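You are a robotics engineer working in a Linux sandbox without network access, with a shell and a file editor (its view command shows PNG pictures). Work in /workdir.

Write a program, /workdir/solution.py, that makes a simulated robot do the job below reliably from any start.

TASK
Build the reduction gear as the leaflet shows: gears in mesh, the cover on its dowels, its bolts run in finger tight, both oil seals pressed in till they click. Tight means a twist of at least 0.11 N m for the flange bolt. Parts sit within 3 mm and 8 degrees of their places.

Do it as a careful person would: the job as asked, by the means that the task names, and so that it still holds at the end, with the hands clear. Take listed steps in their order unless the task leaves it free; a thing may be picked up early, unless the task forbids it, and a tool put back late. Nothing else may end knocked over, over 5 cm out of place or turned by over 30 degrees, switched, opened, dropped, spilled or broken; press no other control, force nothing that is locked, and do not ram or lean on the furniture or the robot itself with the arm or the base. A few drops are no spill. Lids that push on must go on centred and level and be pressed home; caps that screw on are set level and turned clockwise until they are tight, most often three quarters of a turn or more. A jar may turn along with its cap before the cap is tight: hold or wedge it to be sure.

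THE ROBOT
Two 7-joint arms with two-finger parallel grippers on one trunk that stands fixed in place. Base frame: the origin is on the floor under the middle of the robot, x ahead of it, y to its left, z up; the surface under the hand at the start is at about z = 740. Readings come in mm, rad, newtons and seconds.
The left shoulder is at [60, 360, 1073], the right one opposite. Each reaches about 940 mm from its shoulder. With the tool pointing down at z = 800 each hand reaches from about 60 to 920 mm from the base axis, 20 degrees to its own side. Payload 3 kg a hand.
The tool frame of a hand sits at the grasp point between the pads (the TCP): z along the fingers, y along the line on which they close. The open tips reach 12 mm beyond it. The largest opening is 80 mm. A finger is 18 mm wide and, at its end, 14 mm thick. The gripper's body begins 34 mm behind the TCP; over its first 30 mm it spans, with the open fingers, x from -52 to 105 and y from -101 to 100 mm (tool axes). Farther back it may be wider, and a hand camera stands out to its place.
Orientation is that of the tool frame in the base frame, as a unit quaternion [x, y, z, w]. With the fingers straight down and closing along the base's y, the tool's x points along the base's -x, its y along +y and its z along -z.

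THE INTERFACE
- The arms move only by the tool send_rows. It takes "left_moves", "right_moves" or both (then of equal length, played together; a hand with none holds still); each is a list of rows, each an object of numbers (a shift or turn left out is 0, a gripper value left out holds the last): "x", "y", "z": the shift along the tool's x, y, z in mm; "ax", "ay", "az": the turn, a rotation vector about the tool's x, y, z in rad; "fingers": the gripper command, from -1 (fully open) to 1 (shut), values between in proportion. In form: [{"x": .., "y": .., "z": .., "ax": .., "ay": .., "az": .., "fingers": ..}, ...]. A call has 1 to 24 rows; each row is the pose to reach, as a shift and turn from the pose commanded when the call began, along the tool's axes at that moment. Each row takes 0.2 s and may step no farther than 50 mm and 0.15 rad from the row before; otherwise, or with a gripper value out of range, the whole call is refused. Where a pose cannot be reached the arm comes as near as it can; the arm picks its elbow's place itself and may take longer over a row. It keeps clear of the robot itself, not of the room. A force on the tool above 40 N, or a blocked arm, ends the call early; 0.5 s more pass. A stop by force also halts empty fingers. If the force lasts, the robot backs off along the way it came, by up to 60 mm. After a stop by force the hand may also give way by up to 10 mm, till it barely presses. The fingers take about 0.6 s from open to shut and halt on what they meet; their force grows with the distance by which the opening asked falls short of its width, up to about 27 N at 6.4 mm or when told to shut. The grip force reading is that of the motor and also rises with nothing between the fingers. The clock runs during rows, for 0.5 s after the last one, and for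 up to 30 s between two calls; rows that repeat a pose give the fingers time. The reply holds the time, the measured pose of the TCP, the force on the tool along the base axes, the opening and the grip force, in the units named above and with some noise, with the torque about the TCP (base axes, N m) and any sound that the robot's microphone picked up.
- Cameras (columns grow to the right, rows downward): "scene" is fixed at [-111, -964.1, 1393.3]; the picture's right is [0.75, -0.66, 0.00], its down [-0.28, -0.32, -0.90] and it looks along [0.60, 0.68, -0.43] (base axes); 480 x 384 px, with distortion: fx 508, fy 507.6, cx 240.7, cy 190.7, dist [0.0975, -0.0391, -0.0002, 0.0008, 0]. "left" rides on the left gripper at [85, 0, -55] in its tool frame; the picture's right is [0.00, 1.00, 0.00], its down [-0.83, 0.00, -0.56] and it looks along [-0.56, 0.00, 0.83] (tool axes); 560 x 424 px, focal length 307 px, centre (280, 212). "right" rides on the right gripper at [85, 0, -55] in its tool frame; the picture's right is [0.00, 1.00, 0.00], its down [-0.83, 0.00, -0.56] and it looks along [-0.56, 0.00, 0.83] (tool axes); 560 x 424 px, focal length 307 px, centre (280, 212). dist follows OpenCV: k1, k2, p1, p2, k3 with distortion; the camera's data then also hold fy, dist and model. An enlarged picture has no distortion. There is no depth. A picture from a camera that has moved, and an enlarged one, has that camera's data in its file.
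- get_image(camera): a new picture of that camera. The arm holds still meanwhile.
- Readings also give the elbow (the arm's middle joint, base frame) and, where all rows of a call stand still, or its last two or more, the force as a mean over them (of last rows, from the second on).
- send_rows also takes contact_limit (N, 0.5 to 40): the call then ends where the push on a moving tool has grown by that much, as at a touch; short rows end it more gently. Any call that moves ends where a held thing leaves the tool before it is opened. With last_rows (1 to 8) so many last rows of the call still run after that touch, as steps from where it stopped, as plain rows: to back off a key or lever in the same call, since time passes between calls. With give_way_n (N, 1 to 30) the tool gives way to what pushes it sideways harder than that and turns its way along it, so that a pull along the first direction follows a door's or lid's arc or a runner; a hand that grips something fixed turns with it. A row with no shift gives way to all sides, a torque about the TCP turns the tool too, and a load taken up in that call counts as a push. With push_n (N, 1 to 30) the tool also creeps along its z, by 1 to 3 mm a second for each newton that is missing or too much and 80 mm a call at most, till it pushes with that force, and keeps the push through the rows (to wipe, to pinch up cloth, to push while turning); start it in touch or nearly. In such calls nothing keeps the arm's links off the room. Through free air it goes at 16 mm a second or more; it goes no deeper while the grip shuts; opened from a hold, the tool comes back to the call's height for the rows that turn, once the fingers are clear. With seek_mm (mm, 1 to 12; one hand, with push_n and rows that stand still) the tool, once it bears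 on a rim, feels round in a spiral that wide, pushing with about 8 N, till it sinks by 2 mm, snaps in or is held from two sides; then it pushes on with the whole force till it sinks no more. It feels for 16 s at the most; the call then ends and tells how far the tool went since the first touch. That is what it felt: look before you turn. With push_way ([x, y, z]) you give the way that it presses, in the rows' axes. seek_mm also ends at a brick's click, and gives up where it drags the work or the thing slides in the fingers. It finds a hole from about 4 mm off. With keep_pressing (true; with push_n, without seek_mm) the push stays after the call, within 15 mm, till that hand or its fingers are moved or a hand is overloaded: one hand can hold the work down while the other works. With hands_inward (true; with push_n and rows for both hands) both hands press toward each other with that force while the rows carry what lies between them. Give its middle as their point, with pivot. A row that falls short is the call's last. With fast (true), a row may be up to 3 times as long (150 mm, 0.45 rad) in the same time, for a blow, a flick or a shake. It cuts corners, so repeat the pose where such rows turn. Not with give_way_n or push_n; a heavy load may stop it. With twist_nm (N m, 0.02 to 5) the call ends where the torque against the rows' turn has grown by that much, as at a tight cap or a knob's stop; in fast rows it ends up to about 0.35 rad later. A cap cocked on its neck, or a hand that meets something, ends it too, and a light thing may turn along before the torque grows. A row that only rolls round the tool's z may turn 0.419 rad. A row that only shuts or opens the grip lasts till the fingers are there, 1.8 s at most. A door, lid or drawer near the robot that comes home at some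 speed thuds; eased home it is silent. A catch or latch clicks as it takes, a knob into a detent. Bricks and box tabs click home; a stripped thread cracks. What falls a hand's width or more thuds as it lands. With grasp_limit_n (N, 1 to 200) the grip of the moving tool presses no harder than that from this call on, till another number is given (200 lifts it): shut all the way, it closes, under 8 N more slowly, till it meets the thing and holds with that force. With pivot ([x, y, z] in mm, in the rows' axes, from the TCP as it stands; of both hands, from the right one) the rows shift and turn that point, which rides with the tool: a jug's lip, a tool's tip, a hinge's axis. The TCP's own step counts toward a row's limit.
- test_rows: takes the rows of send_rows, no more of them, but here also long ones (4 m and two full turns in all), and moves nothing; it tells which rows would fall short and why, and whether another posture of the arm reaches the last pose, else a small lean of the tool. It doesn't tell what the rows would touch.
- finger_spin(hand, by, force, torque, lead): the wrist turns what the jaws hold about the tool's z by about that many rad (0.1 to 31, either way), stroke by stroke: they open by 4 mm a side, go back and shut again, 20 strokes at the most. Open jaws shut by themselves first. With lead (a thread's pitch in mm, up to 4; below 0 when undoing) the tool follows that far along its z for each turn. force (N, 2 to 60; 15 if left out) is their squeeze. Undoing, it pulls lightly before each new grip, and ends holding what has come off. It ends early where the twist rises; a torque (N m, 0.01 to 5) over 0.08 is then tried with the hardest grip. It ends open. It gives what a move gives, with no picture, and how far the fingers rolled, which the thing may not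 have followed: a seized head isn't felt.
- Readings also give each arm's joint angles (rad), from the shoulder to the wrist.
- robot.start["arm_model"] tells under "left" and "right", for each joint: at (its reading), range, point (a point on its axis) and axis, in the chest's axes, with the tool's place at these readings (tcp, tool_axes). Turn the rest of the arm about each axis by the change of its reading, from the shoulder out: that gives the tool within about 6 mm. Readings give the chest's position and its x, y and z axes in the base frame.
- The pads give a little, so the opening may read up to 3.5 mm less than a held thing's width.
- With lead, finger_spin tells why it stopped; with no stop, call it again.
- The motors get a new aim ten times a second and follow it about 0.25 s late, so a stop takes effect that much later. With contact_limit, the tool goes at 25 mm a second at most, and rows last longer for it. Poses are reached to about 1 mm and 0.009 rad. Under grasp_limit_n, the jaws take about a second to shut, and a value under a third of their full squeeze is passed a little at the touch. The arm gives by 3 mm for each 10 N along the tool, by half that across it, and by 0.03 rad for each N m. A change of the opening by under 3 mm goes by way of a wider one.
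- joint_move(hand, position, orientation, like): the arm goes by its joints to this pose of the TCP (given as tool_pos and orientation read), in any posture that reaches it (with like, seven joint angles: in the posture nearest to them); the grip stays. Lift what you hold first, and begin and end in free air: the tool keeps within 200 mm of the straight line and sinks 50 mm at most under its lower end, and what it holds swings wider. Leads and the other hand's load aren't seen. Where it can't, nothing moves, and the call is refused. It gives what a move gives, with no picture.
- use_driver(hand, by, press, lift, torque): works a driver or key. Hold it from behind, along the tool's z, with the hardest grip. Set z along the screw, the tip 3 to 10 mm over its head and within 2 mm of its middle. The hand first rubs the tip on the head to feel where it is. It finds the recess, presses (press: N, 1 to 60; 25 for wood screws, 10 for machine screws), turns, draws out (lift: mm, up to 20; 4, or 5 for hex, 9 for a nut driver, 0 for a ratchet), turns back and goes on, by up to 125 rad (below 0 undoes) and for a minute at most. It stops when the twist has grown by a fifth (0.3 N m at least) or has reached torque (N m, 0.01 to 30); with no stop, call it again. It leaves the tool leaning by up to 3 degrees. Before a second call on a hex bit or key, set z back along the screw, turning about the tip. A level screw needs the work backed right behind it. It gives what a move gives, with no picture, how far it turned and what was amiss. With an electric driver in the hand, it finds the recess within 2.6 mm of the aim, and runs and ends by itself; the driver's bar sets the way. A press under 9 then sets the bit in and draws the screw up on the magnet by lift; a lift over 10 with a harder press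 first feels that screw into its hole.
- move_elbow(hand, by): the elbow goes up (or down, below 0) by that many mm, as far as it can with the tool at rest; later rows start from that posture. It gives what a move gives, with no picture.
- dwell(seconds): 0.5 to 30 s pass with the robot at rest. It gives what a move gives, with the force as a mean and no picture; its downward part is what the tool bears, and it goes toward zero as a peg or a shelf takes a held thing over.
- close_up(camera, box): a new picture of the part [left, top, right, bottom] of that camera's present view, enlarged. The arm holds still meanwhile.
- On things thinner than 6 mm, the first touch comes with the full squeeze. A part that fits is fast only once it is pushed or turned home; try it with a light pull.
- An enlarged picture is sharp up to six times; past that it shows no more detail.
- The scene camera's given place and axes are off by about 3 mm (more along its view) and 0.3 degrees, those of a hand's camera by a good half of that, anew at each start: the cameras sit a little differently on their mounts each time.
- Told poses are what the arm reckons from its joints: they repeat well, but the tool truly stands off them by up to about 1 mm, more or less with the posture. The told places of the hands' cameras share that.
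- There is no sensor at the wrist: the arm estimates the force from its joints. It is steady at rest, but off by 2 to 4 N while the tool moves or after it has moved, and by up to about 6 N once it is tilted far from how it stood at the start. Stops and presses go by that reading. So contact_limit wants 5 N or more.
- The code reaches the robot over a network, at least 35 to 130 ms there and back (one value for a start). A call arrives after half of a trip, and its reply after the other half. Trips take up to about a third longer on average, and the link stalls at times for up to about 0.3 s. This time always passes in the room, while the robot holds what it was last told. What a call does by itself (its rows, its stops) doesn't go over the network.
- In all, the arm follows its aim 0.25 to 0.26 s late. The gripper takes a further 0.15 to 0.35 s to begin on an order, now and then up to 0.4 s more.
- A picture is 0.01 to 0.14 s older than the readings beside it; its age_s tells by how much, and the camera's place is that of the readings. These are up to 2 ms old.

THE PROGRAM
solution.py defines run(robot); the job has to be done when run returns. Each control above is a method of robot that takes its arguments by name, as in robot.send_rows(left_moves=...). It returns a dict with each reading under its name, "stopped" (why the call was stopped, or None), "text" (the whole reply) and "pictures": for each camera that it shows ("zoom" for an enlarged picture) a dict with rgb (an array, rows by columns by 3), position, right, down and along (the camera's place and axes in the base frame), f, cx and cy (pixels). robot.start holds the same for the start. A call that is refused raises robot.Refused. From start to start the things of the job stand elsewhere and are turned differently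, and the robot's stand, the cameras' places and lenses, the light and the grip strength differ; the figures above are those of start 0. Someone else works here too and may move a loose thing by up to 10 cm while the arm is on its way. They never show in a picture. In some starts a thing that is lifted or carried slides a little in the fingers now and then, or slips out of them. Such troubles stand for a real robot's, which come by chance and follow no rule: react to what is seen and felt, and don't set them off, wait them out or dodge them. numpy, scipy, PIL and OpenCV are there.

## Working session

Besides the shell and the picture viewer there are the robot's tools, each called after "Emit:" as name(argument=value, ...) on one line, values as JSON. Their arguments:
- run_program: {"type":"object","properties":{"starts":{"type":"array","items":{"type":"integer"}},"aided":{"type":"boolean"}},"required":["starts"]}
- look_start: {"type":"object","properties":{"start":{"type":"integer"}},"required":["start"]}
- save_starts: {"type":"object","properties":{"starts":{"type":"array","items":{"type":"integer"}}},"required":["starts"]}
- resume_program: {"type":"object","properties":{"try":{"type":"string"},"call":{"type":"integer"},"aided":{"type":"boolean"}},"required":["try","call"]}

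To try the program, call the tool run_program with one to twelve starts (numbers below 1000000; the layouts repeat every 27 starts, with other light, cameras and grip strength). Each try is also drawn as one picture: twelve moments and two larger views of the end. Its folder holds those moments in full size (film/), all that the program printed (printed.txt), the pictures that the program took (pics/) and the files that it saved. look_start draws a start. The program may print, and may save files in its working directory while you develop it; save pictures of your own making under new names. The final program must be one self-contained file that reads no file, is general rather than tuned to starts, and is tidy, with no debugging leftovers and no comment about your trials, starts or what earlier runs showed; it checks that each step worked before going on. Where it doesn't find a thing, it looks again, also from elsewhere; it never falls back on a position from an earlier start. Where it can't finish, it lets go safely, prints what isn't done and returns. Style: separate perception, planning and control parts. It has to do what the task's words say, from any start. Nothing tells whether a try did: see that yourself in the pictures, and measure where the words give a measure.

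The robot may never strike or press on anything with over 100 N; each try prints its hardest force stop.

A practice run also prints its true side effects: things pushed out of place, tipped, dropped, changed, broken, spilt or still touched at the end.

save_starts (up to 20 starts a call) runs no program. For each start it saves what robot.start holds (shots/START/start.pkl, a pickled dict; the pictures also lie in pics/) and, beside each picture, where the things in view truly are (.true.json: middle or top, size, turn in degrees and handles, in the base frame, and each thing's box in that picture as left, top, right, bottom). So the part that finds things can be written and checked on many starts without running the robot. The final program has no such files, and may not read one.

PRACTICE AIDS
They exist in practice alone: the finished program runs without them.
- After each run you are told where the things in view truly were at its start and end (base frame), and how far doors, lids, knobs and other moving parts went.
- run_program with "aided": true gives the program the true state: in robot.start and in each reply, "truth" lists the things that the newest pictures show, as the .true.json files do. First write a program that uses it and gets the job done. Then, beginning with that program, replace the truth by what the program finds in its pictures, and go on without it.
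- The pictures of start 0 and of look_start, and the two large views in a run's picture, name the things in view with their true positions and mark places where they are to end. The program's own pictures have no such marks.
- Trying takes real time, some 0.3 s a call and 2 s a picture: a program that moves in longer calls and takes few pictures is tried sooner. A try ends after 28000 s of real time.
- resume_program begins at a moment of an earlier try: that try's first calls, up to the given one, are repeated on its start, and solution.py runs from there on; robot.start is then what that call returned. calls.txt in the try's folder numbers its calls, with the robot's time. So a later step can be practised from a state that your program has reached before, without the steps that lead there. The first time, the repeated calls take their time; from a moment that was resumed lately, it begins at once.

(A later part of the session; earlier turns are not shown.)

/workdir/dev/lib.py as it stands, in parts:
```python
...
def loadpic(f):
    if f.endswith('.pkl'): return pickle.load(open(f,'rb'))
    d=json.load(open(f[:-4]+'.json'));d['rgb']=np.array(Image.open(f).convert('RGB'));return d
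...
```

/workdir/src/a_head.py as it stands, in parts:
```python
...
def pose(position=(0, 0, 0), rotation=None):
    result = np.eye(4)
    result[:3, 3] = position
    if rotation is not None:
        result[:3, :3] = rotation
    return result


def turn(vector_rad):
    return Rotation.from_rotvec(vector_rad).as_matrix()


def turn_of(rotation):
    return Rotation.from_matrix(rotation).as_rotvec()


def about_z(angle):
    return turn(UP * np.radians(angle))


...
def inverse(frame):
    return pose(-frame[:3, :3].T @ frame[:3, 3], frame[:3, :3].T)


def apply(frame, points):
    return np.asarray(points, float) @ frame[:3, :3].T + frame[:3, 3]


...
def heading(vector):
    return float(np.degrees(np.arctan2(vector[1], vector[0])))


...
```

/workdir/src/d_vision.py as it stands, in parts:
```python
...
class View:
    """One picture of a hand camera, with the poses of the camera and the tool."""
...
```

```bash
cd /workdir; cat dev/lib.py dev/base2.py dev/m_cal.py dev/t_fit.py dev/t_dims.py dev/mont.py; cat solution.py
```

```text
import sys,glob,pickle,json,os
_src=''.join(open(f).read() for f in sorted(glob.glob('/workdir/src/[a-y]_*.py')))
exec(compile(_src,'all','exec'))
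from PIL import Image
np.set_printoptions(precision=2,suppress=True,linewidth=170)
def corr(dl):
    dl=np.array(dl,float);return pose(dl[:3],turn(-dl[3:]/1000))
ML=corr([-0.91,-1.57,0.8,-0.11,-0.92,3.06]);MR=corr([-1.01,-0.2,-0.12,-0.43,-1.48,3.71])
def loadpic(f):
    if f.endswith('.pkl'): return pickle.load(open(f,'rb'))
    d=json.load(open(f[:-4]+'.json'));d['rgb']=np.array(Image.open(f).convert('RGB'));return d
def overlay(view,shape,frame,others=(),sc=1.0,crop=False,text=None):
    im=np.clip(255*(view.rgb/255.)**.8,0,255).astype(np.uint8)
    im=cv2.resize(im,None,fx=sc,fy=sc,interpolation=cv2.INTER_CUBIC)
    P,D=visible_edges(view,shape,frame,others)
    if len(P):
        o=apply(frame,P);u=view.project(o);off,su=view.nearest_edges(u,view.normals(o,D@frame[:3,:3].T),2)
        u=(u+.5)*sc-.5
        for p,s in zip(u,su*np.exp(-(off/2)**2)): cv2.circle(im,tuple(int(a) for a in np.round(p*16)),12,(0,255,0) if s>.4 else (255,0,0),-1,cv2.LINE_AA,4)
        if crop:
            a=np.maximum(u.min(0)-20,0).astype(int);b=(u.max(0)+20).astype(int);im=im[a[1]:b[1],a[0]:b[0]].copy()
    if text: cv2.putText(im,text,(3,13),0,0.45,(255,255,0),1)
    return im
def sheet(ims,out,W=1900):
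    rows=[[]];w=0
    for i in ims:
        if w+i.shape[1]>W and rows[-1]: rows.append([]);w=0
        rows[-1].append(i);w+=i.shape[1]
    H=[max(i.shape[0] for i in r) for r in rows];M=np.zeros((sum(H),max(sum(i.shape[1] for i in r) for r in rows),3),np.uint8);y=0
    for r,h in zip(rows,H):
        x=0
        for i in r: M[y:y+i.shape[0],x:x+i.shape[1]]=i;x+=i.shape[1]
        y+=h
    Image.fromarray(M).save(out)
import numpy as np, cv2, pickle, time
from scipy.spatial.transform import Rotation as Rot
from PIL import Image
np.set_printoptions(precision=2,suppress=True,linewidth=160)
DOWN=Rot.from_quat([0,1,0,0])
def ori(az=0,lean=0):
    # az: azimuth of the camera side; lean: fingers point toward that side
    return Rot.from_euler('z',az-180,degrees=True)*Rot.from_euler('y',lean,degrees=True)*DOWN
LOG=[]
class Arm:
    def __init__(s,robot,name):
        s.r=robot;s.n=name;s.rep=robot.start
    @property
    def p(s): return np.array(s.rep[s.n+'_tool_pos'],float)
    @property
    def R(s): return Rot.from_quat(s.rep[s.n+'_orientation'])
    @property
    def F(s): return np.array(s.rep[s.n+'_ft_force'],float)
    def extra(s):
        return [l for l in s.rep['text'].split('\n') if not l.startswith(('left_','right_','chest','time_s')) and 'joints allow' not in l]
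    def st(s,tag=''):
        print(tag,'t',s.rep['time_s'],'p',s.p,'F',s.F,'T',s.rep[s.n+'_torque'],'gap',s.rep[s.n+'_finger_gap'],'gf',s.rep[s.n+'_gripper_force'],s.rep['stopped'],s.extra())
    def rel(s,d,rv=(0,0,0),fingers=None,step=45,hold=0,**kw):
        d=s.R.inv().apply(d);rv=np.array(rv,float)
        n=int(max(1,np.ceil(np.linalg.norm(d)/step),np.ceil(np.linalg.norm(rv)/0.14)))
        rows=[]
        for i in list(range(1,n+1))+[n]*hold:
            t=i/n;row=dict(zip(['x','y','z','ax','ay','az'],map(float,[*(d*t),*(rv*t)])))
            if fingers is not None: row['fingers']=fingers
            rows.append(row)
        s.rep=s.r.send_rows(**{s.n+'_moves':rows},**kw)
        if s.rep['stopped'] or s.extra(): s.st('!')
        return s.rep
    def move(s,p,R=None,**kw):
        R=s.R if R is None else R
        return s.rel(np.array(p,float)-s.p,(s.R.inv()*R).as_rotvec(),**kw)
    def err(s,p,R): return np.r_[s.p-p,(R.inv()*s.R).as_rotvec()*1000]
def save(pic,name,arm=None):
    Image.fromarray(pic['rgb']).save(name+'.png');pic=dict(pic)
    if arm: pic['rep']={k:v for k,v in arm.rep.items() if k!='pictures'}
    pickle.dump(pic,open(name+'.pkl','wb'))
def project(pic,P):
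    d=np.asarray(P,float)-pic['position']
    z=d@pic['along']
    return np.stack([pic['cx']+pic['f']*(d@pic['right'])/z,pic['cy']+pic['f']*(d@pic['down'])/z],-1)
def camof(arm):
    return dict(position=arm.p+arm.R.apply([85,0,-55]),right=arm.R.apply([0,1,0]),down=arm.R.apply([-.828,0,-.561]),along=arm.R.apply([-.561,0,.828]),f=307.4,cx=280,cy=212)
def zoom(robot,arm,P,size,name):
    c=camof(arm);u=project(c,P);dist=(np.array(P)-c['position'])@c['along']
    h=min(212,max(size*307.4/dist/2,35.4));w=h*560/424
    u=np.clip(u,[w,h],[560-w,424-h])
    rep=robot.close_up(camera=arm.n,box=[float(u[0]-w),float(u[1]-h),float(u[0]+w),float(u[1]+h)])
    save(rep['pictures']['zoom'],name,arm);return rep['pictures']['zoom']
def aimpose(P,dist,az,lean):
    R=ori(az,lean)
    cam=np.array(P)-dist*R.apply([-.561,0,.828])
    return cam-R.apply([85,0,-55]),R
import sys;sys.path.insert(0,'dev')
from geo import *
np.set_printoptions(precision=2,suppress=True,linewidth=160)
G0=np.array([[0,71.6,4.],[0,-82.5,4],[37.5,30,4],[-37.5,30,4],[-44,-20,4],[0,38.4,16.1],[0,0,16.1],[0,-38.4,16.1]])
def cam(v,dl):
    w=V.__new__(V);w.__dict__=dict(v.__dict__);w.C=v.C+dl[:3]@v.M;w.M=Rot.from_rotvec(dl[3:]/1000).as_matrix()@v.M;return w
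def rings(b,G):
    R=Rot.from_euler('z',b[3]/1000).as_matrix()
    return [circ([g[0],g[1],0],g[2],40)@R.T+b[:3] for g in G]
for st in (0,1,2):
  for h in ('left','right'):
    vs=[V(f'runs/008_start{st}/{h}_{k:02d}.pkl') for k in range(11)]
    n=len(vs)
    def un(x):
        G=G0.copy();G[:,2]+=np.r_[[x[10]]*5,[x[11]]*3];G[:5,:2]+=x[12:22].reshape(5,2);G[5,1]+=x[22];G[7,1]-=x[22]
        return x[:4],x[4:10],G,x[23:].reshape(n,6)
    x=np.r_[790,0,764,0,np.zeros(19+6*n)]
    for half in [22,10,4,2]:
        b,dl,G,dv=un(x);obs=[]
        for i,v in enumerate(vs):
            w=cam(v,dl+dv[i]);o=[edges(w,P,np.roll(P,-1,0)-np.roll(P,1,0)+P,half,1) for P in rings(b,G)]
            obs.append([np.concatenate([a[k] for a in o]) for k in range(3)])
        def res(x):
            b,dl,G,dv=un(x);P=np.concatenate(rings(b,G));out=[]
            for i,(e,nn,ok) in enumerate(obs):
                r=((cam(vs[i],dl+dv[i]).proj(P)-e)*nn).sum(1)[ok];s=max(.3,half/8);out.append(np.sign(r)*np.sqrt(2*np.log1p((r/s)**2))*(.5 if half<5 else .2))
            out+=[dl/[1.7,1.7,1.7,3,3,3],(dv/[.2,.2,.2,.5,.5,.5]).ravel(),x[10:23]/(.3 if half<5 else .01)]
            return np.concatenate(out)
        s=least_squares(res,x,x_scale='jac',max_nfev=12);x=s.x
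    b,dl,G,dv=un(x)
    print(st,h,'base',b,'mount',dl,'dv rms',dv.std(0));print('    G',x[10:23])
    if st==0: print(dv)
from lib import *
import time
items={'bear':(BEARING,ML,(700,246,740),0),'gear':(GEAR,ML,(680,426,740),-55),'long':(LONG_PINION,ML,(826,296,744),4),'out':(OUTPUT_SHAFT,ML,(830,235,744),4),'short':(SHORT_PINION,ML,(835,173,744),4),
'dowel':(DOWEL,MR,(682.5,-181.5,744),0),'seal':(SEAL,MR,(603,-245,740),0),'bolt':(BOLT,MR,(728,-293,744),0),'sleeve':(SLEEVE,MR,(867,-372,740),0),'cover':(COVER,MR,(830,-240,740),2.7)}
if __name__=='__main__':
  ims=[]
  for k in sys.argv[1:]:
    S,M,p,yaw=items[k]
    vs=[View(loadpic(f'/workdir/runs/009_start0/{k}_{i}.pkl'),M) for i in range(5)]
    F=upright(p,yaw);t=time.time()
    yaws=[0] if not S.period else (span(2,1) if k=='cover' else np.arange(0,S.period,2.))
    f=best_fit(vs,S,level_poses(F,1.5 if k!='seal' else 6,.5,yaws),.5,Belief(F,(3,3,1),(.3,.3,1000)))
    print(k,f.frame[:3,3],round(yaw_of(f.frame),2),round(tilt_of(f.frame),2),f.score,time.time()-t)
    for i in (0,2,3):
        g=refine([vs[i]],S,f.frame,Belief(f.frame,(.3,.3,.2),(.1,.1,1)))
        ims.append(overlay(vs[i],S,g.frame,sc=1.3,crop=True,text=f'{g.score:.2f}'))
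  sheet(ims,'/workdir/dev/a.png')
from t_fit import *
from scipy.ndimage import maximum_filter
def getfits(k):
    S,M,p,yaw=items[k]
    vs=[View(loadpic(f'/workdir/runs/009_start0/{k}_{i}.pkl'),M) for i in range(5)]
    F=upright(p,yaw)
    yaws=[0] if not S.period else (span(2,1) if k=='cover' else np.arange(0,S.period,2.))
    f=best_fit(vs,S,level_poses(F,1.5 if k!='seal' else 6,.5,yaws),.5,Belief(F,(3,3,.02),(.02,.02,1000)))
    return S,vs,f,[refine([v],S,f.frame,Belief(f.frame,(.2,.2,.02),(.02,.02,.3))).frame for v in vs]
def scan(S,vs,Fs,at,rs,zs):
    a=np.arange(90)*2*np.pi/90;A=np.zeros((len(zs),len(rs)));N=A.copy()
    for v,F in zip(vs,Fs):
        eye=apply(inverse(F),v.eye)
        for iz,z in enumerate(zs):
            P=np.stack([at[0]+rs[:,None]*np.cos(a),at[1]+rs[:,None]*np.sin(a),np.full((len(rs),90),z)],-1);D=np.stack([-np.sin(a),np.cos(a),0*a],-1)
            o=apply(F,P);u=v.project(o);n=v.normals(o,D@F[:3,:3].T);t=sample(v.slopes(.8),u)
            ac=np.maximum(t[...,0]*n[...,0]**2+2*t[...,1]*n[...,0]*n[...,1]+t[...,2]*n[...,1]**2,0)
            A[iz]+=(ac**.35*(ac/(t[...,0]+t[...,2]+1e-6))**4).mean(1)
    return A
if __name__=='__main__':
  for k in sys.argv[1:]:
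    S,vs,f,Fs=getfits(k);print('==',k,f.frame[:3,3],round(yaw_of(f.frame),1),round(f.score,2))
    for so in S.solids:
        if not isinstance(so,Lathe): continue
        for (r,z) in so.profile:
            if r==0: continue
            rs=r+span(.8,.05);zs=z+span(1.2,.1);A=scan(S,vs,Fs,so.at,rs,zs)
            pk=np.argwhere((A==maximum_filter(A,7))&(A>.45*A.max()));pk=sorted([p for p in pk if 0<p[0]<len(zs)-1 and 0<p[1]<len(rs)-1],key=lambda p:-A[tuple(p)])[:2]
            if A.max()>2.5: print('  ',so.at if so.at.any() else '',(float(r),float(z)),'->',' '.join(f'({rs[j]:.2f},{zs[i]:.1f}):{A[i,j]:.1f}' for i,j in pk))
import sys,numpy as np,cv2,glob,os
from PIL import Image
# usage: mont.py out cols scale files...
out,cols,scale=sys.argv[1],int(sys.argv[2]),float(sys.argv[3])
ims=[]
for f in sys.argv[4:]:
    rot=f.endswith('@');f=f.rstrip('@')
    im=np.array(Image.open(f).convert('RGB'))
    if rot: im=im[::-1,::-1].copy()
    im=cv2.resize(im,None,fx=scale,fy=scale,interpolation=cv2.INTER_AREA if scale<1 else cv2.INTER_CUBIC)
    cv2.putText(im,os.path.basename(f)[:-4],(4,14),0,0.5,(255,255,0),1);ims.append(im)
H=max(i.shape[0] for i in ims);W=max(i.shape[1] for i in ims)
rows=(len(ims)+cols-1)//cols
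M=np.zeros((rows*H,cols*W,3),np.uint8)
for k,i in enumerate(ims): M[k//cols*H:k//cols*H+i.shape[0],k%cols*W:k%cols*W+i.shape[1]]=i
Image.fromarray(M).save(out)
import numpy as np, cv2, pickle, time
from scipy.spatial.transform import Rotation as Rot
from PIL import Image
np.set_printoptions(precision=2,suppress=True,linewidth=160)
DOWN=Rot.from_quat([0,1,0,0])
def ori(az=0,lean=0):
    # az: azimuth of the camera side; lean: fingers point toward that side
    return Rot.from_euler('z',az-180,degrees=True)*Rot.from_euler('y',lean,degrees=True)*DOWN
LOG=[]
class Arm:
    def __init__(s,robot,name):
        s.r=robot;s.n=name;s.rep=robot.start
    @property
    def p(s): return np.array(s.rep[s.n+'_tool_pos'],float)
    @property
    def R(s): return Rot.from_quat(s.rep[s.n+'_orientation'])
    @property
    def F(s): return np.array(s.rep[s.n+'_ft_force'],float)
    def extra(s):
        return [l for l in s.rep['text'].split('\n') if not l.startswith(('left_','right_','chest','time_s')) and 'joints allow' not in l]
    def st(s,tag=''):
        print(tag,'t',s.rep['time_s'],'p',s.p,'F',s.F,'T',s.rep[s.n+'_torque'],'gap',s.rep[s.n+'_finger_gap'],'gf',s.rep[s.n+'_gripper_force'],s.rep['stopped'],s.extra())
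    def rel(s,d,rv=(0,0,0),fingers=None,step=45,hold=0,**kw):
        d=s.R.inv().apply(d);rv=np.array(rv,float)
        n=int(max(1,np.ceil(np.linalg.norm(d)/step),np.ceil(np.linalg.norm(rv)/0.14)))
        rows=[]
        for i in list(range(1,n+1))+[n]*hold:
            t=i/n;row=dict(zip(['x','y','z','ax','ay','az'],map(float,[*(d*t),*(rv*t)])))
            if fingers is not None: row['fingers']=fingers
            rows.append(row)
        s.rep=s.r.send_rows(**{s.n+'_moves':rows},**kw)
        if s.rep['stopped'] or s.extra(): s.st('!')
        return s.rep
    def move(s,p,R=None,**kw):
        R=s.R if R is None else R
        return s.rel(np.array(p,float)-s.p,(s.R.inv()*R).as_rotvec(),**kw)
    def err(s,p,R): return np.r_[s.p-p,(R.inv()*s.R).as_rotvec()*1000]
def save(pic,name,arm=None):
    Image.fromarray(pic['rgb']).save(name+'.png');pic=dict(pic)
    if arm: pic['rep']={k:v for k,v in arm.rep.items() if k!='pictures'}
    pickle.dump(pic,open(name+'.pkl','wb'))
def project(pic,P):
    d=np.asarray(P,float)-pic['position']
    z=d@pic['along']
    return np.stack([pic['cx']+pic['f']*(d@pic['right'])/z,pic['cy']+pic['f']*(d@pic['down'])/z],-1)
def camof(arm):
    return dict(position=arm.p+arm.R.apply([85,0,-55]),right=arm.R.apply([0,1,0]),down=arm.R.apply([-.828,0,-.561]),along=arm.R.apply([-.561,0,.828]),f=307.4,cx=280,cy=212)
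def zoom(robot,arm,P,size,name):
    c=camof(arm);u=project(c,P);dist=(np.array(P)-c['position'])@c['along']
    h=min(212,max(size*307.4/dist/2,35.4));w=h*560/424
    u=np.clip(u,[w,h],[560-w,424-h])
    rep=robot.close_up(camera=arm.n,box=[float(u[0]-w),float(u[1]-h),float(u[0]+w),float(u[1]+h)])
    save(rep['pictures']['zoom'],name,arm);return rep['pictures']['zoom']
def aimpose(P,dist,az,lean):
    R=ori(az,lean)
    cam=np.array(P)-dist*R.apply([-.561,0,.828])
    return cam-R.apply([85,0,-55]),R
import sys
def run(robot):
    try: print('can read', open('/workdir/dev/base2.py').read()[:10])
    except Exception as e: print('no read',e)
    import os;print(os.getcwd())
    sys.stdout=open('log.txt','w')
    R=Arm(robot,'right');L=Arm(robot,'left')
    T=robot.start['truth']
    def c(name,k=0):
        t=[t for t in T if t['name']==name][k];return np.array(t['centre']),max(t['size'])
    for A,sg,items in ((L,1,[('bear',c('shaft bearing',3)),('gear',c('large gear')),('long',c('long pinion shaft')),('out',c('output shaft')),('short',c('short pinion shaft'))]),
                       (R,-1,[('dowel',c('dowel pin')),('seal',(np.array([585,-245,745]),30)),('bolt',c('flange bolt')),('sleeve',c('spacer sleeve')),('cover',(np.array([830,-240,785]),135))])):
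        for vi,(az,lean,dist) in enumerate([(180,25,210),(140,5,200),(60,5,200),(0,12,200),(0,32,210)]):
            if vi in (1,2,3): A.move([650,300*sg,950],ori(az*sg,lean))
            for name,(P,size) in items:
                if vi==0: p,Q=aimpose(P+[0,0,0],dist,az*sg,-lean+(8 if name in('bear','gear','dowel','seal') else 0))
                else: p,Q=aimpose(P,dist+(30 if name=='cover' else 0),az*sg,lean)
                if vi==0:
                    Q=Rot.from_euler('y',-(20),degrees=True)*DOWN;p=P-230*Q.apply([-.561,0,.828])-Q.apply([85,0,-55])
                if p[2]<865 and vi: p=p+Q.apply([.561,0,-.828])*(865-p[2])/.85
                A.move([*A.p[:2],max(A.p[2],900)]);A.move([*p[:2],max(p[2],900)],Q);A.move(p,Q,hold=2)
                zoom(robot,A,P,size*(1.15 if vi<2 else 1.0) if size<60 or name=='cover' else size*(1 if vi<2 else .7),f'{name}_{vi}')
        A.move([550,350*sg,1000],ori(0,0))
```

View /workdir/start0/pics/000_scene.png

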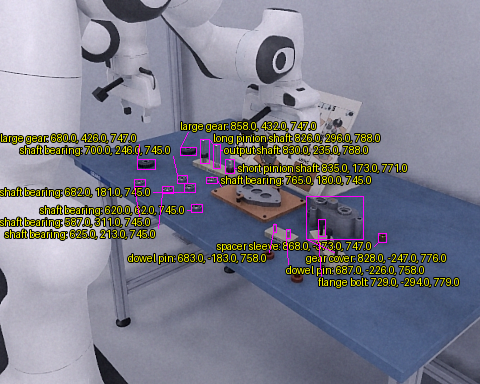

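```bash
cd /workdir; for r in runs/*; do echo $r; ls $r | head -80 | tr '\n' ' '; echo; done; ls shots shots/0 shots/0/pics
```

```text
runs/002_start1
pics 
runs/003_start0
calls.txt film film.png leaf.pkl leaf.png pics printed.txt solution.py z0.pkl z0.png z1.pkl z1.png z2.pkl z2.png z3.pkl z3.png z4.pkl z4.png 
runs/004_start0
calls.txt film film.png leaf.pkl leaf.png pics printed.txt solution.py z00.pkl z00.png z01.pkl z01.png z02.pkl z02.png z03.pkl z03.png z04.pkl z04.png z05.pkl z05.png z06.pkl z06.png z07.pkl z07.png z08.pkl z08.png z09.pkl z09.png z10.pkl z10.png z11.pkl z11.png 
runs/005_start0
base_side.pkl base_side.png base_side2.pkl base_side2.png base_top.pkl base_top.png bear_side.pkl bear_side.png bear_top.pkl bear_top.png bolts.pkl bolts.png calls.txt cover_side.pkl cover_side.png cover_top.pkl cover_top.png dowels.pkl dowels.png film film.png gear_side.pkl gear_side.png gear_top.pkl gear_top.png l_full.pkl l_full.png leaf.pkl leaf.png long.pkl long.png long2.pkl long2.png out.pkl out.png out2.pkl out2.png pics printed.txt r_full.pkl r_full.png seal.pkl seal.png short.pkl short.png sleeve.pkl sleeve.png solution.py 
runs/006_start0
base0.pkl base0.png base1.pkl base1.png base2.pkl base2.png base3.pkl base3.png bolts.pkl bolts.png calls.txt cover0.pkl cover0.png cover1.pkl cover1.png cover2.pkl cover2.png cover3.pkl cover3.png dowels.pkl dowels.png film film.png grip0.pkl grip0.png grip1.pkl grip1.png pics printed.txt r_full.pkl r_full.png seal.pkl seal.png sleeve.pkl sleeve.png solution.py 
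runs/007_start0
calls.txt film film.png grip0.pkl grip0.png grip1.pkl grip1.png grip2.pkl grip2.png own0.pkl own0.png own1.pkl own1.png own2.pkl own2.png pics printed.txt solution.py 
runs/008_start0
calls.txt film film.png left_00.pkl left_00.png left_01.pkl left_01.png left_02.pkl left_02.png left_03.pkl left_03.png left_04.pkl left_04.png left_05.pkl left_05.png left_06.pkl left_06.png left_07.pkl left_07.png left_08.pkl left_08.png left_09.pkl left_09.png left_10.pkl left_10.png left_fa.pkl left_fa.png left_fb.pkl left_fb.png pics printed.txt right_00.pkl right_00.png right_01.pkl right_01.png right_02.pkl right_02.png right_03.pkl right_03.png right_04.pkl right_04.png right_05.pkl right_05.png right_06.pkl right_06.png right_07.pkl right_07.png right_08.pkl right_08.png right_09.pkl right_09.png right_10.pkl right_10.png right_fa.pkl right_fa.png right_fb.pkl right_fb.png solution.py 
runs/008_start1
calls.txt film film.png left_00.pkl left_00.png left_01.pkl left_01.png left_02.pkl left_02.png left_03.pkl left_03.png left_04.pkl left_04.png left_05.pkl left_05.png left_06.pkl left_06.png left_07.pkl left_07.png left_08.pkl left_08.png left_09.pkl left_09.png left_10.pkl left_10.png left_fa.pkl left_fa.png left_fb.pkl left_fb.png pics printed.txt right_00.pkl right_00.png right_01.pkl right_01.png right_02.pkl right_02.png right_03.pkl right_03.png right_04.pkl right_04.png right_05.pkl right_05.png right_06.pkl right_06.png right_07.pkl right_07.png right_08.pkl right_08.png right_09.pkl right_09.png right_10.pkl right_10.png right_fa.pkl right_fa.png right_fb.pkl right_fb.png solution.py 
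runs/008_start2
calls.txt film film.png left_00.pkl left_00.png left_01.pkl left_01.png left_02.pkl left_02.png left_03.pkl left_03.png left_04.pkl left_04.png left_05.pkl left_05.png left_06.pkl left_06.png left_07.pkl left_07.png left_08.pkl left_08.png left_09.pkl left_09.png left_10.pkl left_10.png left_fa.pkl left_fa.png left_fb.pkl left_fb.png pics printed.txt right_00.pkl right_00.png right_01.pkl right_01.png right_02.pkl right_02.png right_03.pkl right_03.png right_04.pkl right_04.png right_05.pkl right_05.png right_06.pkl right_06.png right_07.pkl right_07.png right_08.pkl right_08.png right_09.pkl right_09.png right_10.pkl right_10.png right_fa.pkl right_fa.png right_fb.pkl right_fb.png solution.py 
runs/009_start0
bear_0.pkl bear_0.png bear_1.pkl bear_1.png bear_2.pkl bear_2.png bear_3.pkl bear_3.png bear_4.pkl bear_4.png bolt_0.pkl bolt_0.png bolt_1.pkl bolt_1.png bolt_2.pkl bolt_2.png bolt_3.pkl bolt_3.png bolt_4.pkl bolt_4.png calls.txt cover_0.pkl cover_0.png cover_1.pkl cover_1.png cover_2.pkl cover_2.png cover_3.pkl cover_3.png cover_4.pkl cover_4.png dowel_0.pkl dowel_0.png dowel_1.pkl dowel_1.png dowel_2.pkl dowel_2.png dowel_3.pkl dowel_3.png dowel_4.pkl dowel_4.png film film.png gear_0.pkl gear_0.png gear_1.pkl gear_1.png gear_2.pkl gear_2.png gear_3.pkl gear_3.png gear_4.pkl gear_4.png log.txt long_0.pkl long_0.png long_1.pkl long_1.png long_2.pkl long_2.png long_3.pkl long_3.png long_4.pkl long_4.png out_0.pkl out_0.png out_1.pkl out_1.png out_2.pkl out_2.png out_3.pkl out_3.png out_4.pkl out_4.png pics printed.txt seal_0.pkl seal_0.png seal_1.pkl seal_1.png 
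shots:
0
1
10
11
12
13
14
15
16
17
18
19
2
3
4
5
6
7
8
9

shots/0:
pics
start.pkl

shots/0/pics:
000_left.json
000_left.png
000_left.true.json
000_right.json
000_right.png
000_right.true.json
000_scene.json
000_scene.png
000_scene.true.json
```

```bash
cd /workdir; python dev/mont.py dev/m0.png 3 1 runs/005_start0/{l_full,r_full,base_top,base_side,leaf,cover_top}.png; python dev/mont.py dev/m1.png 4 0.8 runs/009_start0/{seal_0,seal_3,cover_0,cover_3,bolt_0,bolt_3,dowel_0,dowel_3,gear_0,gear_3,short_0,out_0}.png
```

```text
(no output)
```

View /workdir/dev/m0.png

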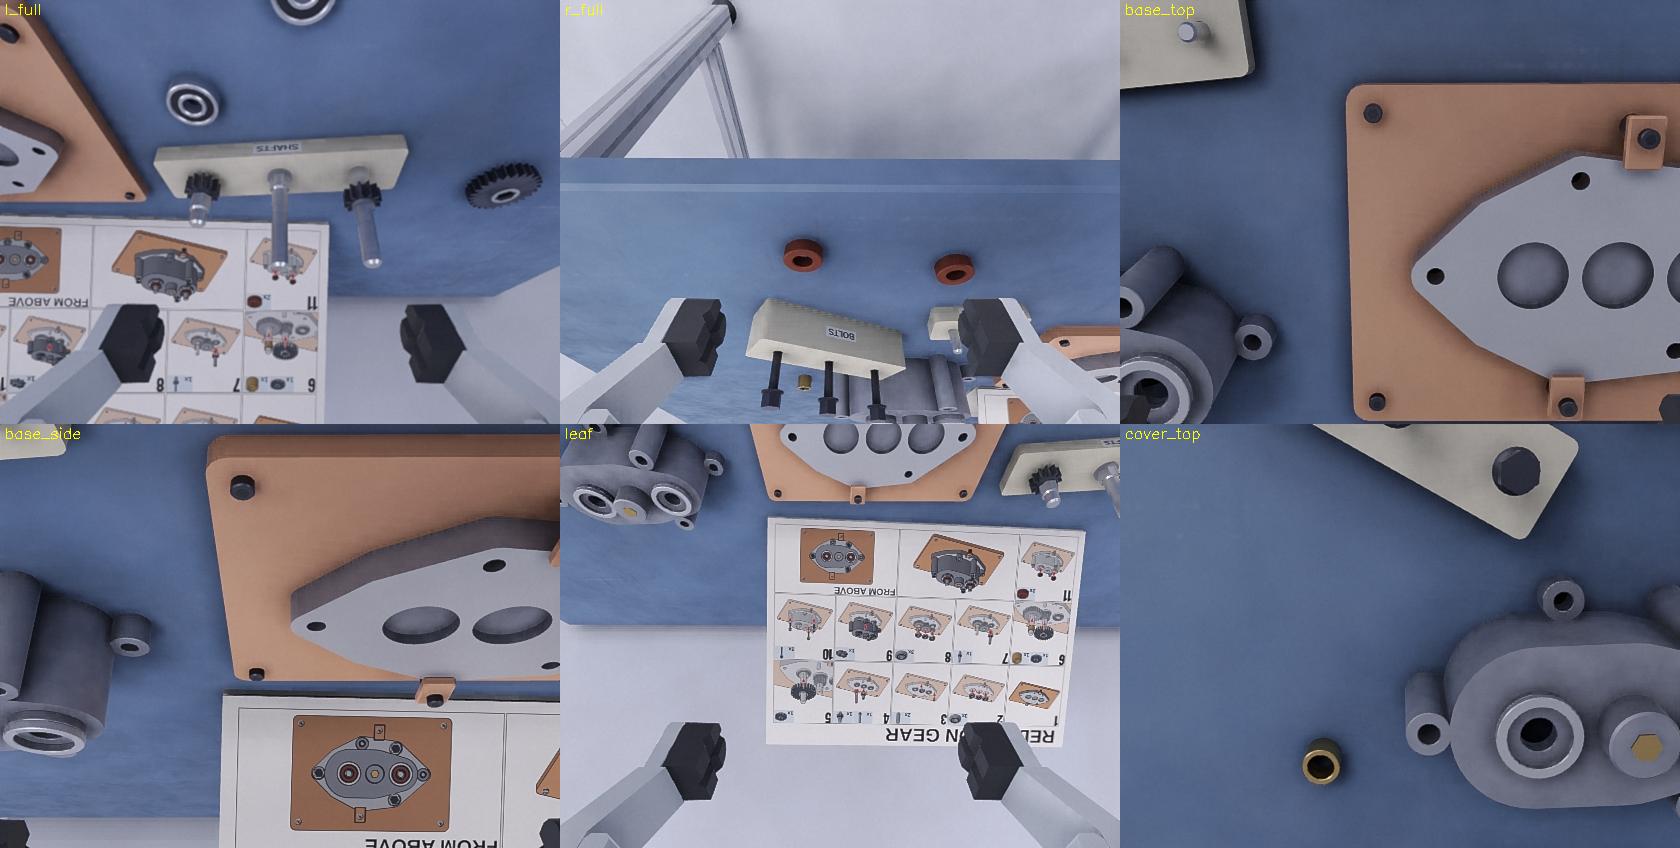

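View /workdir/dev/m1.png

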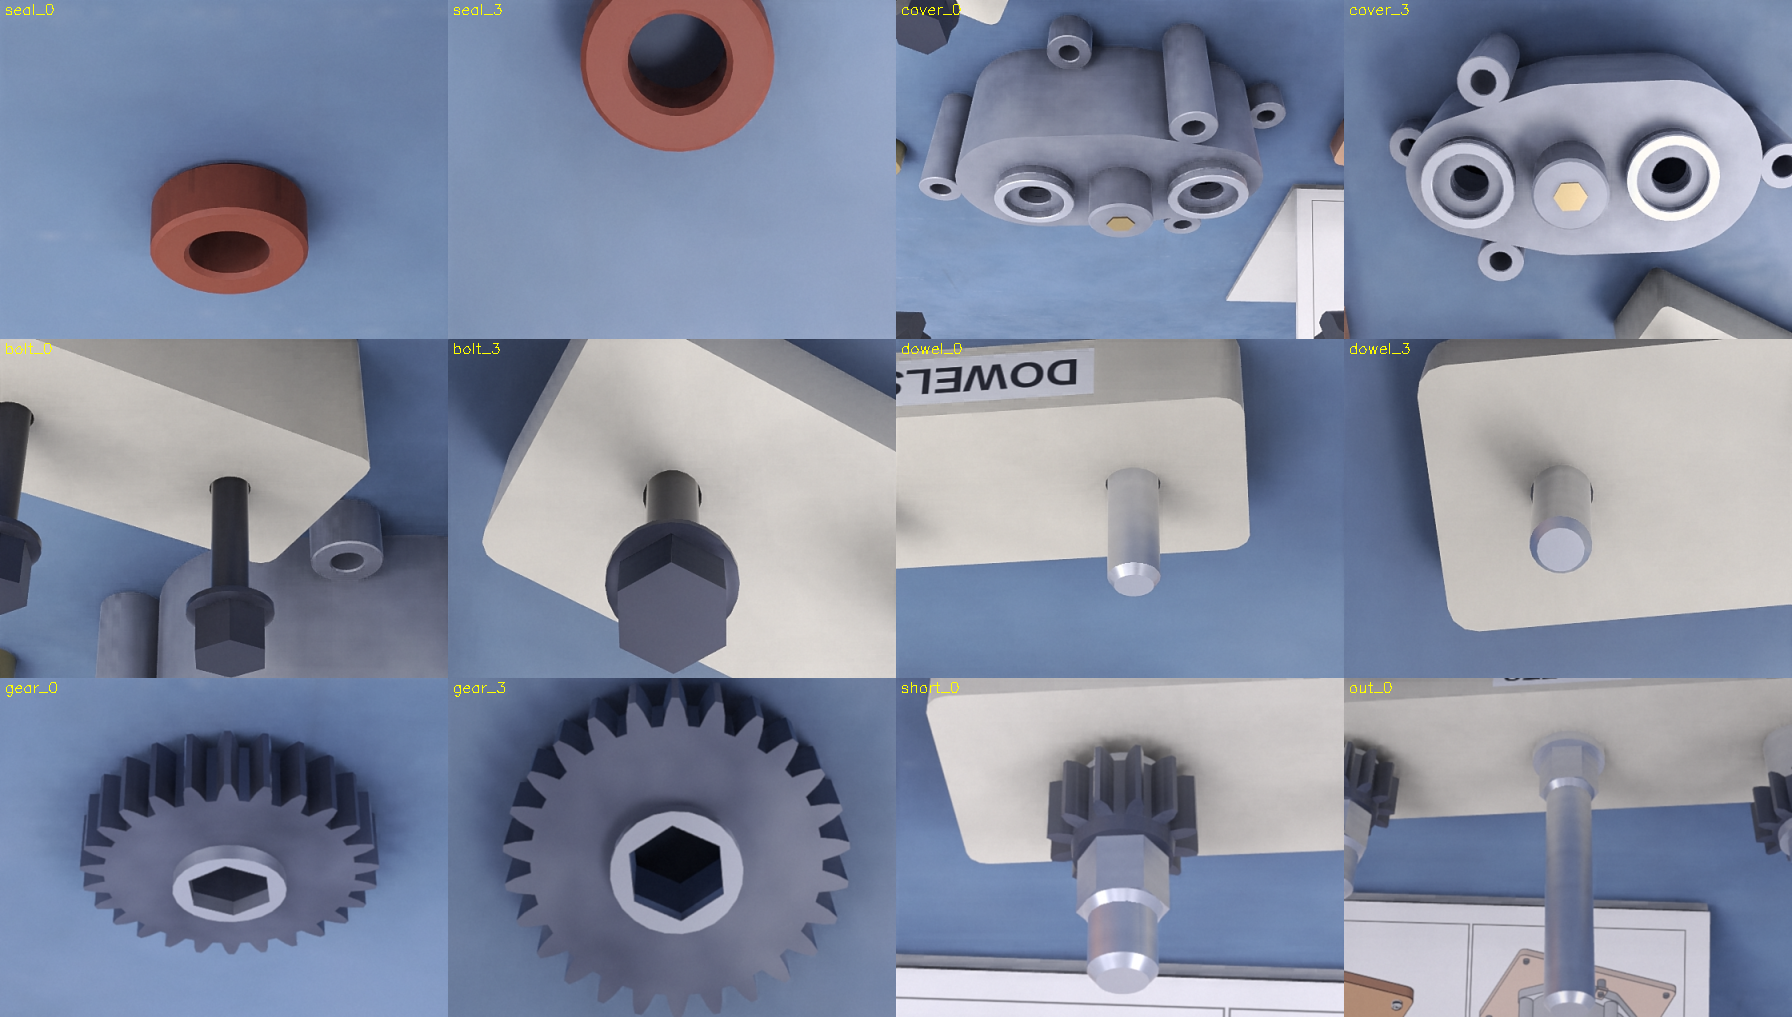

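```bash
cd /workdir/dev; python - <<'E'
from lib import *
s=pickle.load(open('../shots/0/start.pkl','rb'))
m=s['arm_model']
for h in ('left','right'):
    print(h,{k:(v if k!='joints' else '') for k,v in m[h].items()})
    for j in m[h]['joints']: print('  ',j)
print([k for k in s])
for h in ('left','right'):
  for k in range(11):
    p=loadpic(f'../runs/008_start0/{h}_{k:02d}.pkl');v=View(p)
    print(h,k,v.tool[:3,3],round(heading(v.tool[:3,0])),round(np.degrees(np.arcsin(v.tool[2,0]))),np.array(p['rep'][h+'_joint angles']),p['rep'][h+'_elbow'])
E
cat ../shots/0/pics/000_scene.true.json | head -c 1500
```

```text
left {'at': [0.24836, -0.05253, 0.09983, 2.32111, 0.00716, 0.87336, 0.34313], 'range': [[-2.86234, 2.86234], [-1.72788, 1.72788], [-2.86234, 2.86234], [0.10472, 3.03687], [-2.86234, 2.86234], [-0.57596, 3.12414], [-3.64774, 2.07694]], 'point': [[60.0, 360.0, 0.0], [60.0, 360.0, 0.0], [43.9, 364.1, 315.6], [121.4, 336.0, 319.9], [448.1, 218.4, 136.3], [448.1, 218.4, 136.3], [530.8, 188.8, 29.2]], 'axis': [[0.0, 0.0, -1.0], [0.2458, 0.9693, 0.0], [0.0509, -0.0129, -0.9986], [0.3411, 0.94, 0.0052], [-0.7213, 0.2581, 0.6427], [0.3368, 0.9416, -0.0002], [0.0007, 0.0, 1.0]], 'slides': [False, False, False, False, False, False, False], 'tcp': [530.8, 188.8, -70.8], 'tool_axes': [[-1.0, 0.0003, 0.0007], [0.0003, 1.0, 0.0], [-0.0007, 0.0, -1.0]]}
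{"time_s": 0.0, "things": [{"name": "shaft bearing", "centre": [620.0, 62.0, 745.0], "size": [32.0, 32.0, 10.0], "yaw": -61.0, "tilt": 0, "foot_top_z": [740.0, 750.0], "box": [191, 204, 202, 212]}, {"name": "shaft bearing", "centre": [682.0, 181.0, 745.0], "size": [32.0, 32.0, 10.0], "yaw": -107.0, "tilt": 0, "foot_top_z": [740.0, 750.0], "box": [184, 183, 195, 192]}, {"name": "shaft bearing", "centre": [765.0, 180.0, 745.0], "size": [32.0, 32.0, 10.0], "yaw": -81.0, "tilt": 0, "foot_top_z": [740.0, 750.0], "box": [206, 177, 217, 183]}, {"name": "shaft bearing", "centre": [700.0, 246.0, 745.0], "size": [32.0, 32.0, 10.0], "yaw": -123.0, "tilt": 0, "foot_top_z": [740.0, 750.0], "box": [177, 175, 187, 183]}, {"name": "shaft bearing", "centre": [587.0, 311.0, 745.0], "size": [32.0, 32.0, 10.0], "yaw": -123.0, "tilt": 0, "foot_top_z": [740.0, 750.0], "box": [134, 179, 145, 186]}, {"name": "shaft bearing", "centre": [625.0, 213.0, 745.0], "size": [32.0, 32.0, 10.0], "yaw": -109.0, "tilt": 0, "foot_top_z": [740.0, 750.0], "box": [162, 186, 173, 193]}, {"name": "long pinion shaft", "centre": [826.0, 296.0, 788.0], "size": [27.0, 27.0, 88.0], "yaw": -86.0, "tilt": 0, "foot_top_z": [744.0, 832.0], "box": [200, 139, 209, 163]}, {"name": "short pinion shaft", "centre": [835.0, 173.0, 771.0], "size": [27.0, 27.0, 53.0], "yaw": -86.0, "tilt": 0, "foot_top_z": [744.0, 797.0], "box": [225, 159, 234, 173]}, {"name": "output shaft", "centre": [830.0, 235.0, 788.0], "size": [20.0, 20.0, 88.0],Traceback (most recent call last):
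  File "<stdin>", line 6, in <module>
KeyError: 'joints'
```

```bash
cd /workdir/dev; python - <<'E'
from lib import *
s=pickle.load(open('../shots/0/start.pkl','rb'))
m=s['arm_model']
print(m['right']['range'])
for h in ('left','right'):
  for k in range(11):
    p=loadpic(f'../runs/008_start0/{h}_{k:02d}.pkl');v=View(p)
    print(h,k,v.tool[:3,3],round(heading(v.tool[:3,0])),round(np.degrees(np.arcsin(v.tool[2,0]))),np.array(p['rep'][h+'_joint angles']),p['rep'][h+'_elbow'])
for i in range(0,20,3):
    s=pickle.load(open(f'../shots/{i}/start.pkl','rb'));print(s['chest position'],s['left_tool_pos'],s['right_tool_pos'],s['arm_model']['left']['point'][0])
E
```

```text
[[-2.86234, 2.86234], [-1.72788, 1.72788], [-2.86234, 2.86234], [0.10472, 3.03687], [-2.86234, 2.86234], [-0.57596, 3.12414], [-3.64774, 2.07694]]
left 0 [762.33  -0.31 874.7 ] 180 0 [ 0.42  1.06  0.1   0.92 -0.1   1.17  0.51] [345.0, 222.9, 1156.0]
left 1 [712.41   0.18 949.46] 180 0 [ 0.42  0.75  0.12  1.27 -0.09  1.13  0.55] [307.0, 238.1, 1248.1]
left 2 [734.78  -0.41 864.61] 180 -15 [ 0.49  0.81  0.02  1.46 -0.23  0.65  0.67] [311.9, 224.0, 1230.1]
left 3 [770.21  19.48 874.87] 135 0 [ 0.32  1.05  0.24  0.94 -0.23  1.16 -0.26] [352.0, 243.2, 1158.9]
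left 4 [789.73  27.08 875.58] 90 0 [ 0.3   1.2   0.33  0.68 -0.32  1.29 -1.06] [361.0, 239.0, 1114.1]
left 5 [795.06   5.35 878.1 ] 45 10 [ 0.38  1.25  0.31  0.59 -0.48  1.29 -1.76] [351.9, 216.0, 1096.0]
left 6 [786.86   0.29 878.15] 0 15 [ 0.21  1.02  0.43  1.13 -0.62  0.87 -2.37] [353.9, 262.0, 1176.2]
left 7 [787.55   1.54 877.26] -30 15 [ 0.09  1.05  0.58  1.16 -0.63  0.83 -2.94] [363.0, 287.9, 1170.8]
left 8 [776.66  14.66 848.96] -45 20 [-0.04  1.06  0.66  1.33 -0.66  0.64 -3.21] [368.8, 323.1, 1171.2]
left 9 [761.6   15.64 873.85] -30 30 [ 0.01  0.89  0.49  1.55 -0.82  0.33 -2.7 ] [350.0, 318.0, 1217.0]
left 10 [765.88  13.22 953.02] -30 30 [-0.06  0.78  0.61  1.55 -0.72  0.46 -2.79] [333.1, 329.0, 1249.0]
right 0 [762.89   0.33 874.04] 180 0 [ 0.42  1.07  0.11  0.9  -0.1   1.18  0.51] [346.0, -223.9, 1154.0]
right 1 [711.82   0.39 949.23] 180 0 [ 0.42  0.75  0.12  1.27 -0.09  1.13  0.56] [308.0, -238.1, 1247.9]
right 2 [734.68   0.39 863.1 ] 180 -15 [ 0.49  0.81  0.02  1.46 -0.23  0.65  0.67] [312.1, -224.1, 1230.0]
right 3 [770.44 -19.39 875.14] -135 0 [ 0.32  1.07  0.24  0.92 -0.23  1.18 -0.25] [352.8, -242.0, 1154.1]
right 4 [789.26 -26.56 874.44] -90 0 [ 0.3   1.2   0.33  0.69 -0.32  1.29 -1.06] [361.2, -239.9, 1114.9]
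right 5 [794.69  -4.39 877.77] -45 10 [ 0.39  1.28  0.3   0.54 -0.47  1.31 -1.76] [351.0, -213.0, 1089.1]
right 6 [786.21   0.65 878.36] 0 15 [ 0.22  1.02  0.42  1.12 -0.61  0.88 -2.38] [354.0, -261.0, 1175.1]
right 7 [786.97  -1.24 877.63] 30 15 [ 0.07  1.05  0.6   1.16 -0.65  0.83 -2.93] [363.9, -291.0, 1171.1]
right 8 [775.33 -13.44 847.96] 45 20 [-0.06  1.06  0.68  1.33 -0.7   0.64 -3.18] [370.1, -326.1, 1171.1]
right 9 [762.18 -16.   873.24] 30 30 [ 0.    0.89  0.5   1.55 -0.8   0.34 -2.72] [350.9, -318.9, 1216.0]
right 10 [766.87 -13.1  953.25] 30 30 [-0.06  0.78  0.61  1.55 -0.72  0.47 -2.79] [333.2, -329.0, 1249.2]
[-0.0, 0.0, 1073.0] [530.8, 188.8, 1002.2] [639.6, -226.2, 999.4] [60.0, 360.0, 0.0]
[0.1, 0.0, 1072.8] [520.2, 233.6, 993.0] [645.6, -236.4, 994.8] [60.0, 360.0, 0.0]
[0.0, -0.0, 1073.0] [453.7, 239.2, 999.7] [568.5, -241.2, 1020.3] [60.0, 360.0, 0.0]
[-0.0, -0.1, 1072.8] [564.5, 239.4, 1053.0] [531.4, -169.7, 1032.6] [60.0, 360.0, 0.0]
[-0.1, -0.1, 1072.9] [486.7, 284.8, 1008.9] [540.7, -183.6, 1013.6] [60.0, 360.0, 0.0]
[0.1, -0.1, 1073.0] [583.4, 237.3, 1078.2] [594.2, -301.5, 1028.3] [60.0, 360.0, 0.0]
[0.0, 0.0, 1073.1] [493.1, 167.1, 992.4] [488.5, -215.0, 1091.7] [60.0, 360.0, 0.0]
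```

```bash
cd /workdir; cat > src/g_control.py <<'E'


# ======================================================================================
# Control
# ======================================================================================

ROW_KEYS = ("x", "y", "z", "ax", "ay", "az")
ROWS_A_CALL = 24
ROW_TURN_RAD = 0.13
OPEN = 80.0


class Hand:
    """One arm with its gripper and its camera."""

    def __init__(self, robot, side):
        self.robot, self.side = robot, side
        self.sign = 1.0 if side == "left" else -1.0
        self.correction = np.eye(4)
        self.read(robot.start)

    def read(self, reply):
        self.reply = reply
        self.tool = pose(reply[f"{self.side}_tool_pos"],
                         Rotation.from_quat(reply[f"{self.side}_orientation"]).as_matrix())
        self.force = np.array(reply[f"{self.side}_ft_force"], float)
        self.gap = float(reply[f"{self.side}_finger_gap"])
        return reply

    def rows_through(self, goals, step):
        """Rows that lead from the present pose through the goals in straight lines."""
        rows, last, to_tool = [], self.tool, inverse(self.tool)
        for goal in goals:
            shift, twist = goal[:3, 3] - last[:3, 3], turn_of(goal[:3, :3] @ last[:3, :3].T)
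            count = int(max(np.linalg.norm(shift) / step, np.linalg.norm(twist) / ROW_TURN_RAD)) + 1
            for share in np.arange(1, count + 1) / count:
                rows.append(pose(last[:3, 3] + share * shift, turn(share * twist) @ last[:3, :3]))
            last = goal
        return rows

    def written(self, frames):
        to_tool = inverse(self.tool)
        steps = [to_tool @ frame for frame in frames]
        return [dict(zip(ROW_KEYS, map(float, [*step[:3, 3], *turn_of(step[:3, :3])]))) for step in steps]

    def move(self, *goals, step=40.0, rest=0, gap=None, **options):
        """Goes through the goals; returns why it was stopped, or None."""
        frames = self.rows_through(goals, step) + [goals[-1]] * rest
        for first in range(0, len(frames), ROWS_A_CALL):
            rows = self.written(frames[first:first + ROWS_A_CALL])
            if gap is not None:
                rows = [dict(row, fingers=float(1 - gap / 40)) for row in rows]
            reply = self.read(self.robot.send_rows(**{f"{self.side}_moves": rows}, **options))
            if reply["stopped"]:
                return reply["stopped"]
        return None

    def look(self, points=None):
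        """Takes a picture, enlarged to the points if there are any."""
        if points is None:
            picture = self.robot.get_image(camera=self.side)["pictures"][self.side]
        else:
            local = apply(inverse(self.tool @ CAMERA_MOUNT @ self.correction), points)
            pixels = PICTURE_SIZE / 2 + PICTURE_FOCAL * local[:, :2] / np.maximum(local[:, 2:], 1.0)
            pixels = np.clip(pixels, 0, PICTURE_SIZE)
            low, high = pixels.min(axis=0), pixels.max(axis=0)
            half = np.clip(((high - low) / PICTURE_SIZE).max(), 1 / 5.95, 1.0) * PICTURE_SIZE / 2
            middle = np.clip((low + high) / 2, half, PICTURE_SIZE - half)
            box = [float(value) for value in (*(middle - half), *(middle + half))]
            picture = self.robot.close_up(camera=self.side, box=box)["pictures"]["zoom"]
        view = View(picture, self.correction, self.gap)
        self.tool = view.tool
        return view
E
cat > src/f_plan.py <<'E'


# ======================================================================================
# Planning
# ======================================================================================

FINGERS_DOWN = np.diag([-1.0, 1.0, -1.0])


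def attitude(azimuth, lean):
    """The tool's rotation with its camera toward the azimuth, and the fingers leaning that way."""
    return about_z(azimuth - 180) @ turn((0, np.radians(lean), 0)) @ FINGERS_DOWN


def aimed_at(point, distance, azimuth, lean):
    """The tool pose whose camera has the point in the middle of its picture."""
    rotation = attitude(azimuth, lean)
    return pose(point - rotation @ (CAMERA_MOUNT[:3, 3] + distance * CAMERA_MOUNT[:3, 2]), rotation)
E
cat > dev/hook.py <<'E'


# ---------------- development hook (not part of the final program) ----------------
import sys, pickle, os, time
from PIL import Image
np.set_printoptions(precision=2, suppress=True, linewidth=170)
class Spy:
    def __init__(s, robot):
        s._r = robot; s.n = 0; s.Refused = robot.Refused; s.start = robot.start; s.t = robot.start['time_s']
    def __getattr__(s, name):
        f = getattr(s._r, name)
        def call(**kw):
            rep = f(**kw); s.n += 1; s.t = rep.get('time_s', s.t)
            extra = [l for l in rep['text'].split('\n') if l and not l.startswith(('left_', 'right_', 'chest', 'time_s')) and 'joints allow' not in l]
            if name not in ('close_up', 'get_image') and (rep.get('stopped') or extra) and (name != 'test_rows' or SHOW_TESTS):
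                print(f'    [{s.n} {name} t={s.t}]', rep.get('stopped'), ' | '.join(extra)[:400])
            return rep
        return call
SHOW_TESTS = False
def keep(view, name):
    v = View.__new__(View); v.__dict__ = dict(view.__dict__, _slopes={}, _maps={})
    pickle.dump(v.__dict__, open(name + '.pkl', 'wb'))
def begin(robot):
    sys.stdout = open('log.txt', 'w', buffering=1)
    return Spy(robot)
E
cat > dev/build.sh <<'E'
#!/bin/bash
# build.sh [experiment.py]
cd /workdir
if [ -z "$1" ]; then cat src/[a-y]_*.py > solution.py; else cat src/[a-y]_*.py dev/hook.py "$@" > solution.py; fi
python -c "import ast;ast.parse(open('solution.py').read())" && wc -l solution.py
E
chmod +x dev/build.sh
cat > dev/x_survey.py <<'E'
def run(robot):
    robot=begin(robot)
    for side in ('left','right'):
        h=Hand(robot,side);s=h.sign
        h.move(pose((540,300*s,1000),attitude(90*s,10)))
        for k,(x,y) in enumerate([(600,370),(780,370),(780,130),(600,130)]):
            h.move(aimed_at(np.array([x,y*s,740.]),300,0,34),rest=1)
            keep(h.look(),f'{side}_s{k}')
        B=np.array([790,0,764.]);box=B+np.array([(x,y,0) for x in (-52,46) for y in (-92,82)])
        for k,(az,lean,d) in enumerate([(-40,34,190),(0,15,260),(45,15,195),(110,5,195)]):
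            h.move(aimed_at(B,d,az*s,lean),rest=2)
            keep(h.look(box),f'{side}_c{k}')
        h.move(pose((520,380*s,980),attitude(30*s,10)))
E
dev/build.sh dev/x_survey.py
cat >> dev/lib.py <<'E'
def loadview(f,M=None):
    v=View.__new__(View);v.__dict__=pickle.load(open(f,'rb'))
    if M is not None: v.camera=v.told@M
    return v
def label(im,t):
    im=im.copy();cv2.putText(im,t,(3,13),0,0.45,(255,255,0),1);return im
E
```

```text
666 solution.py
```

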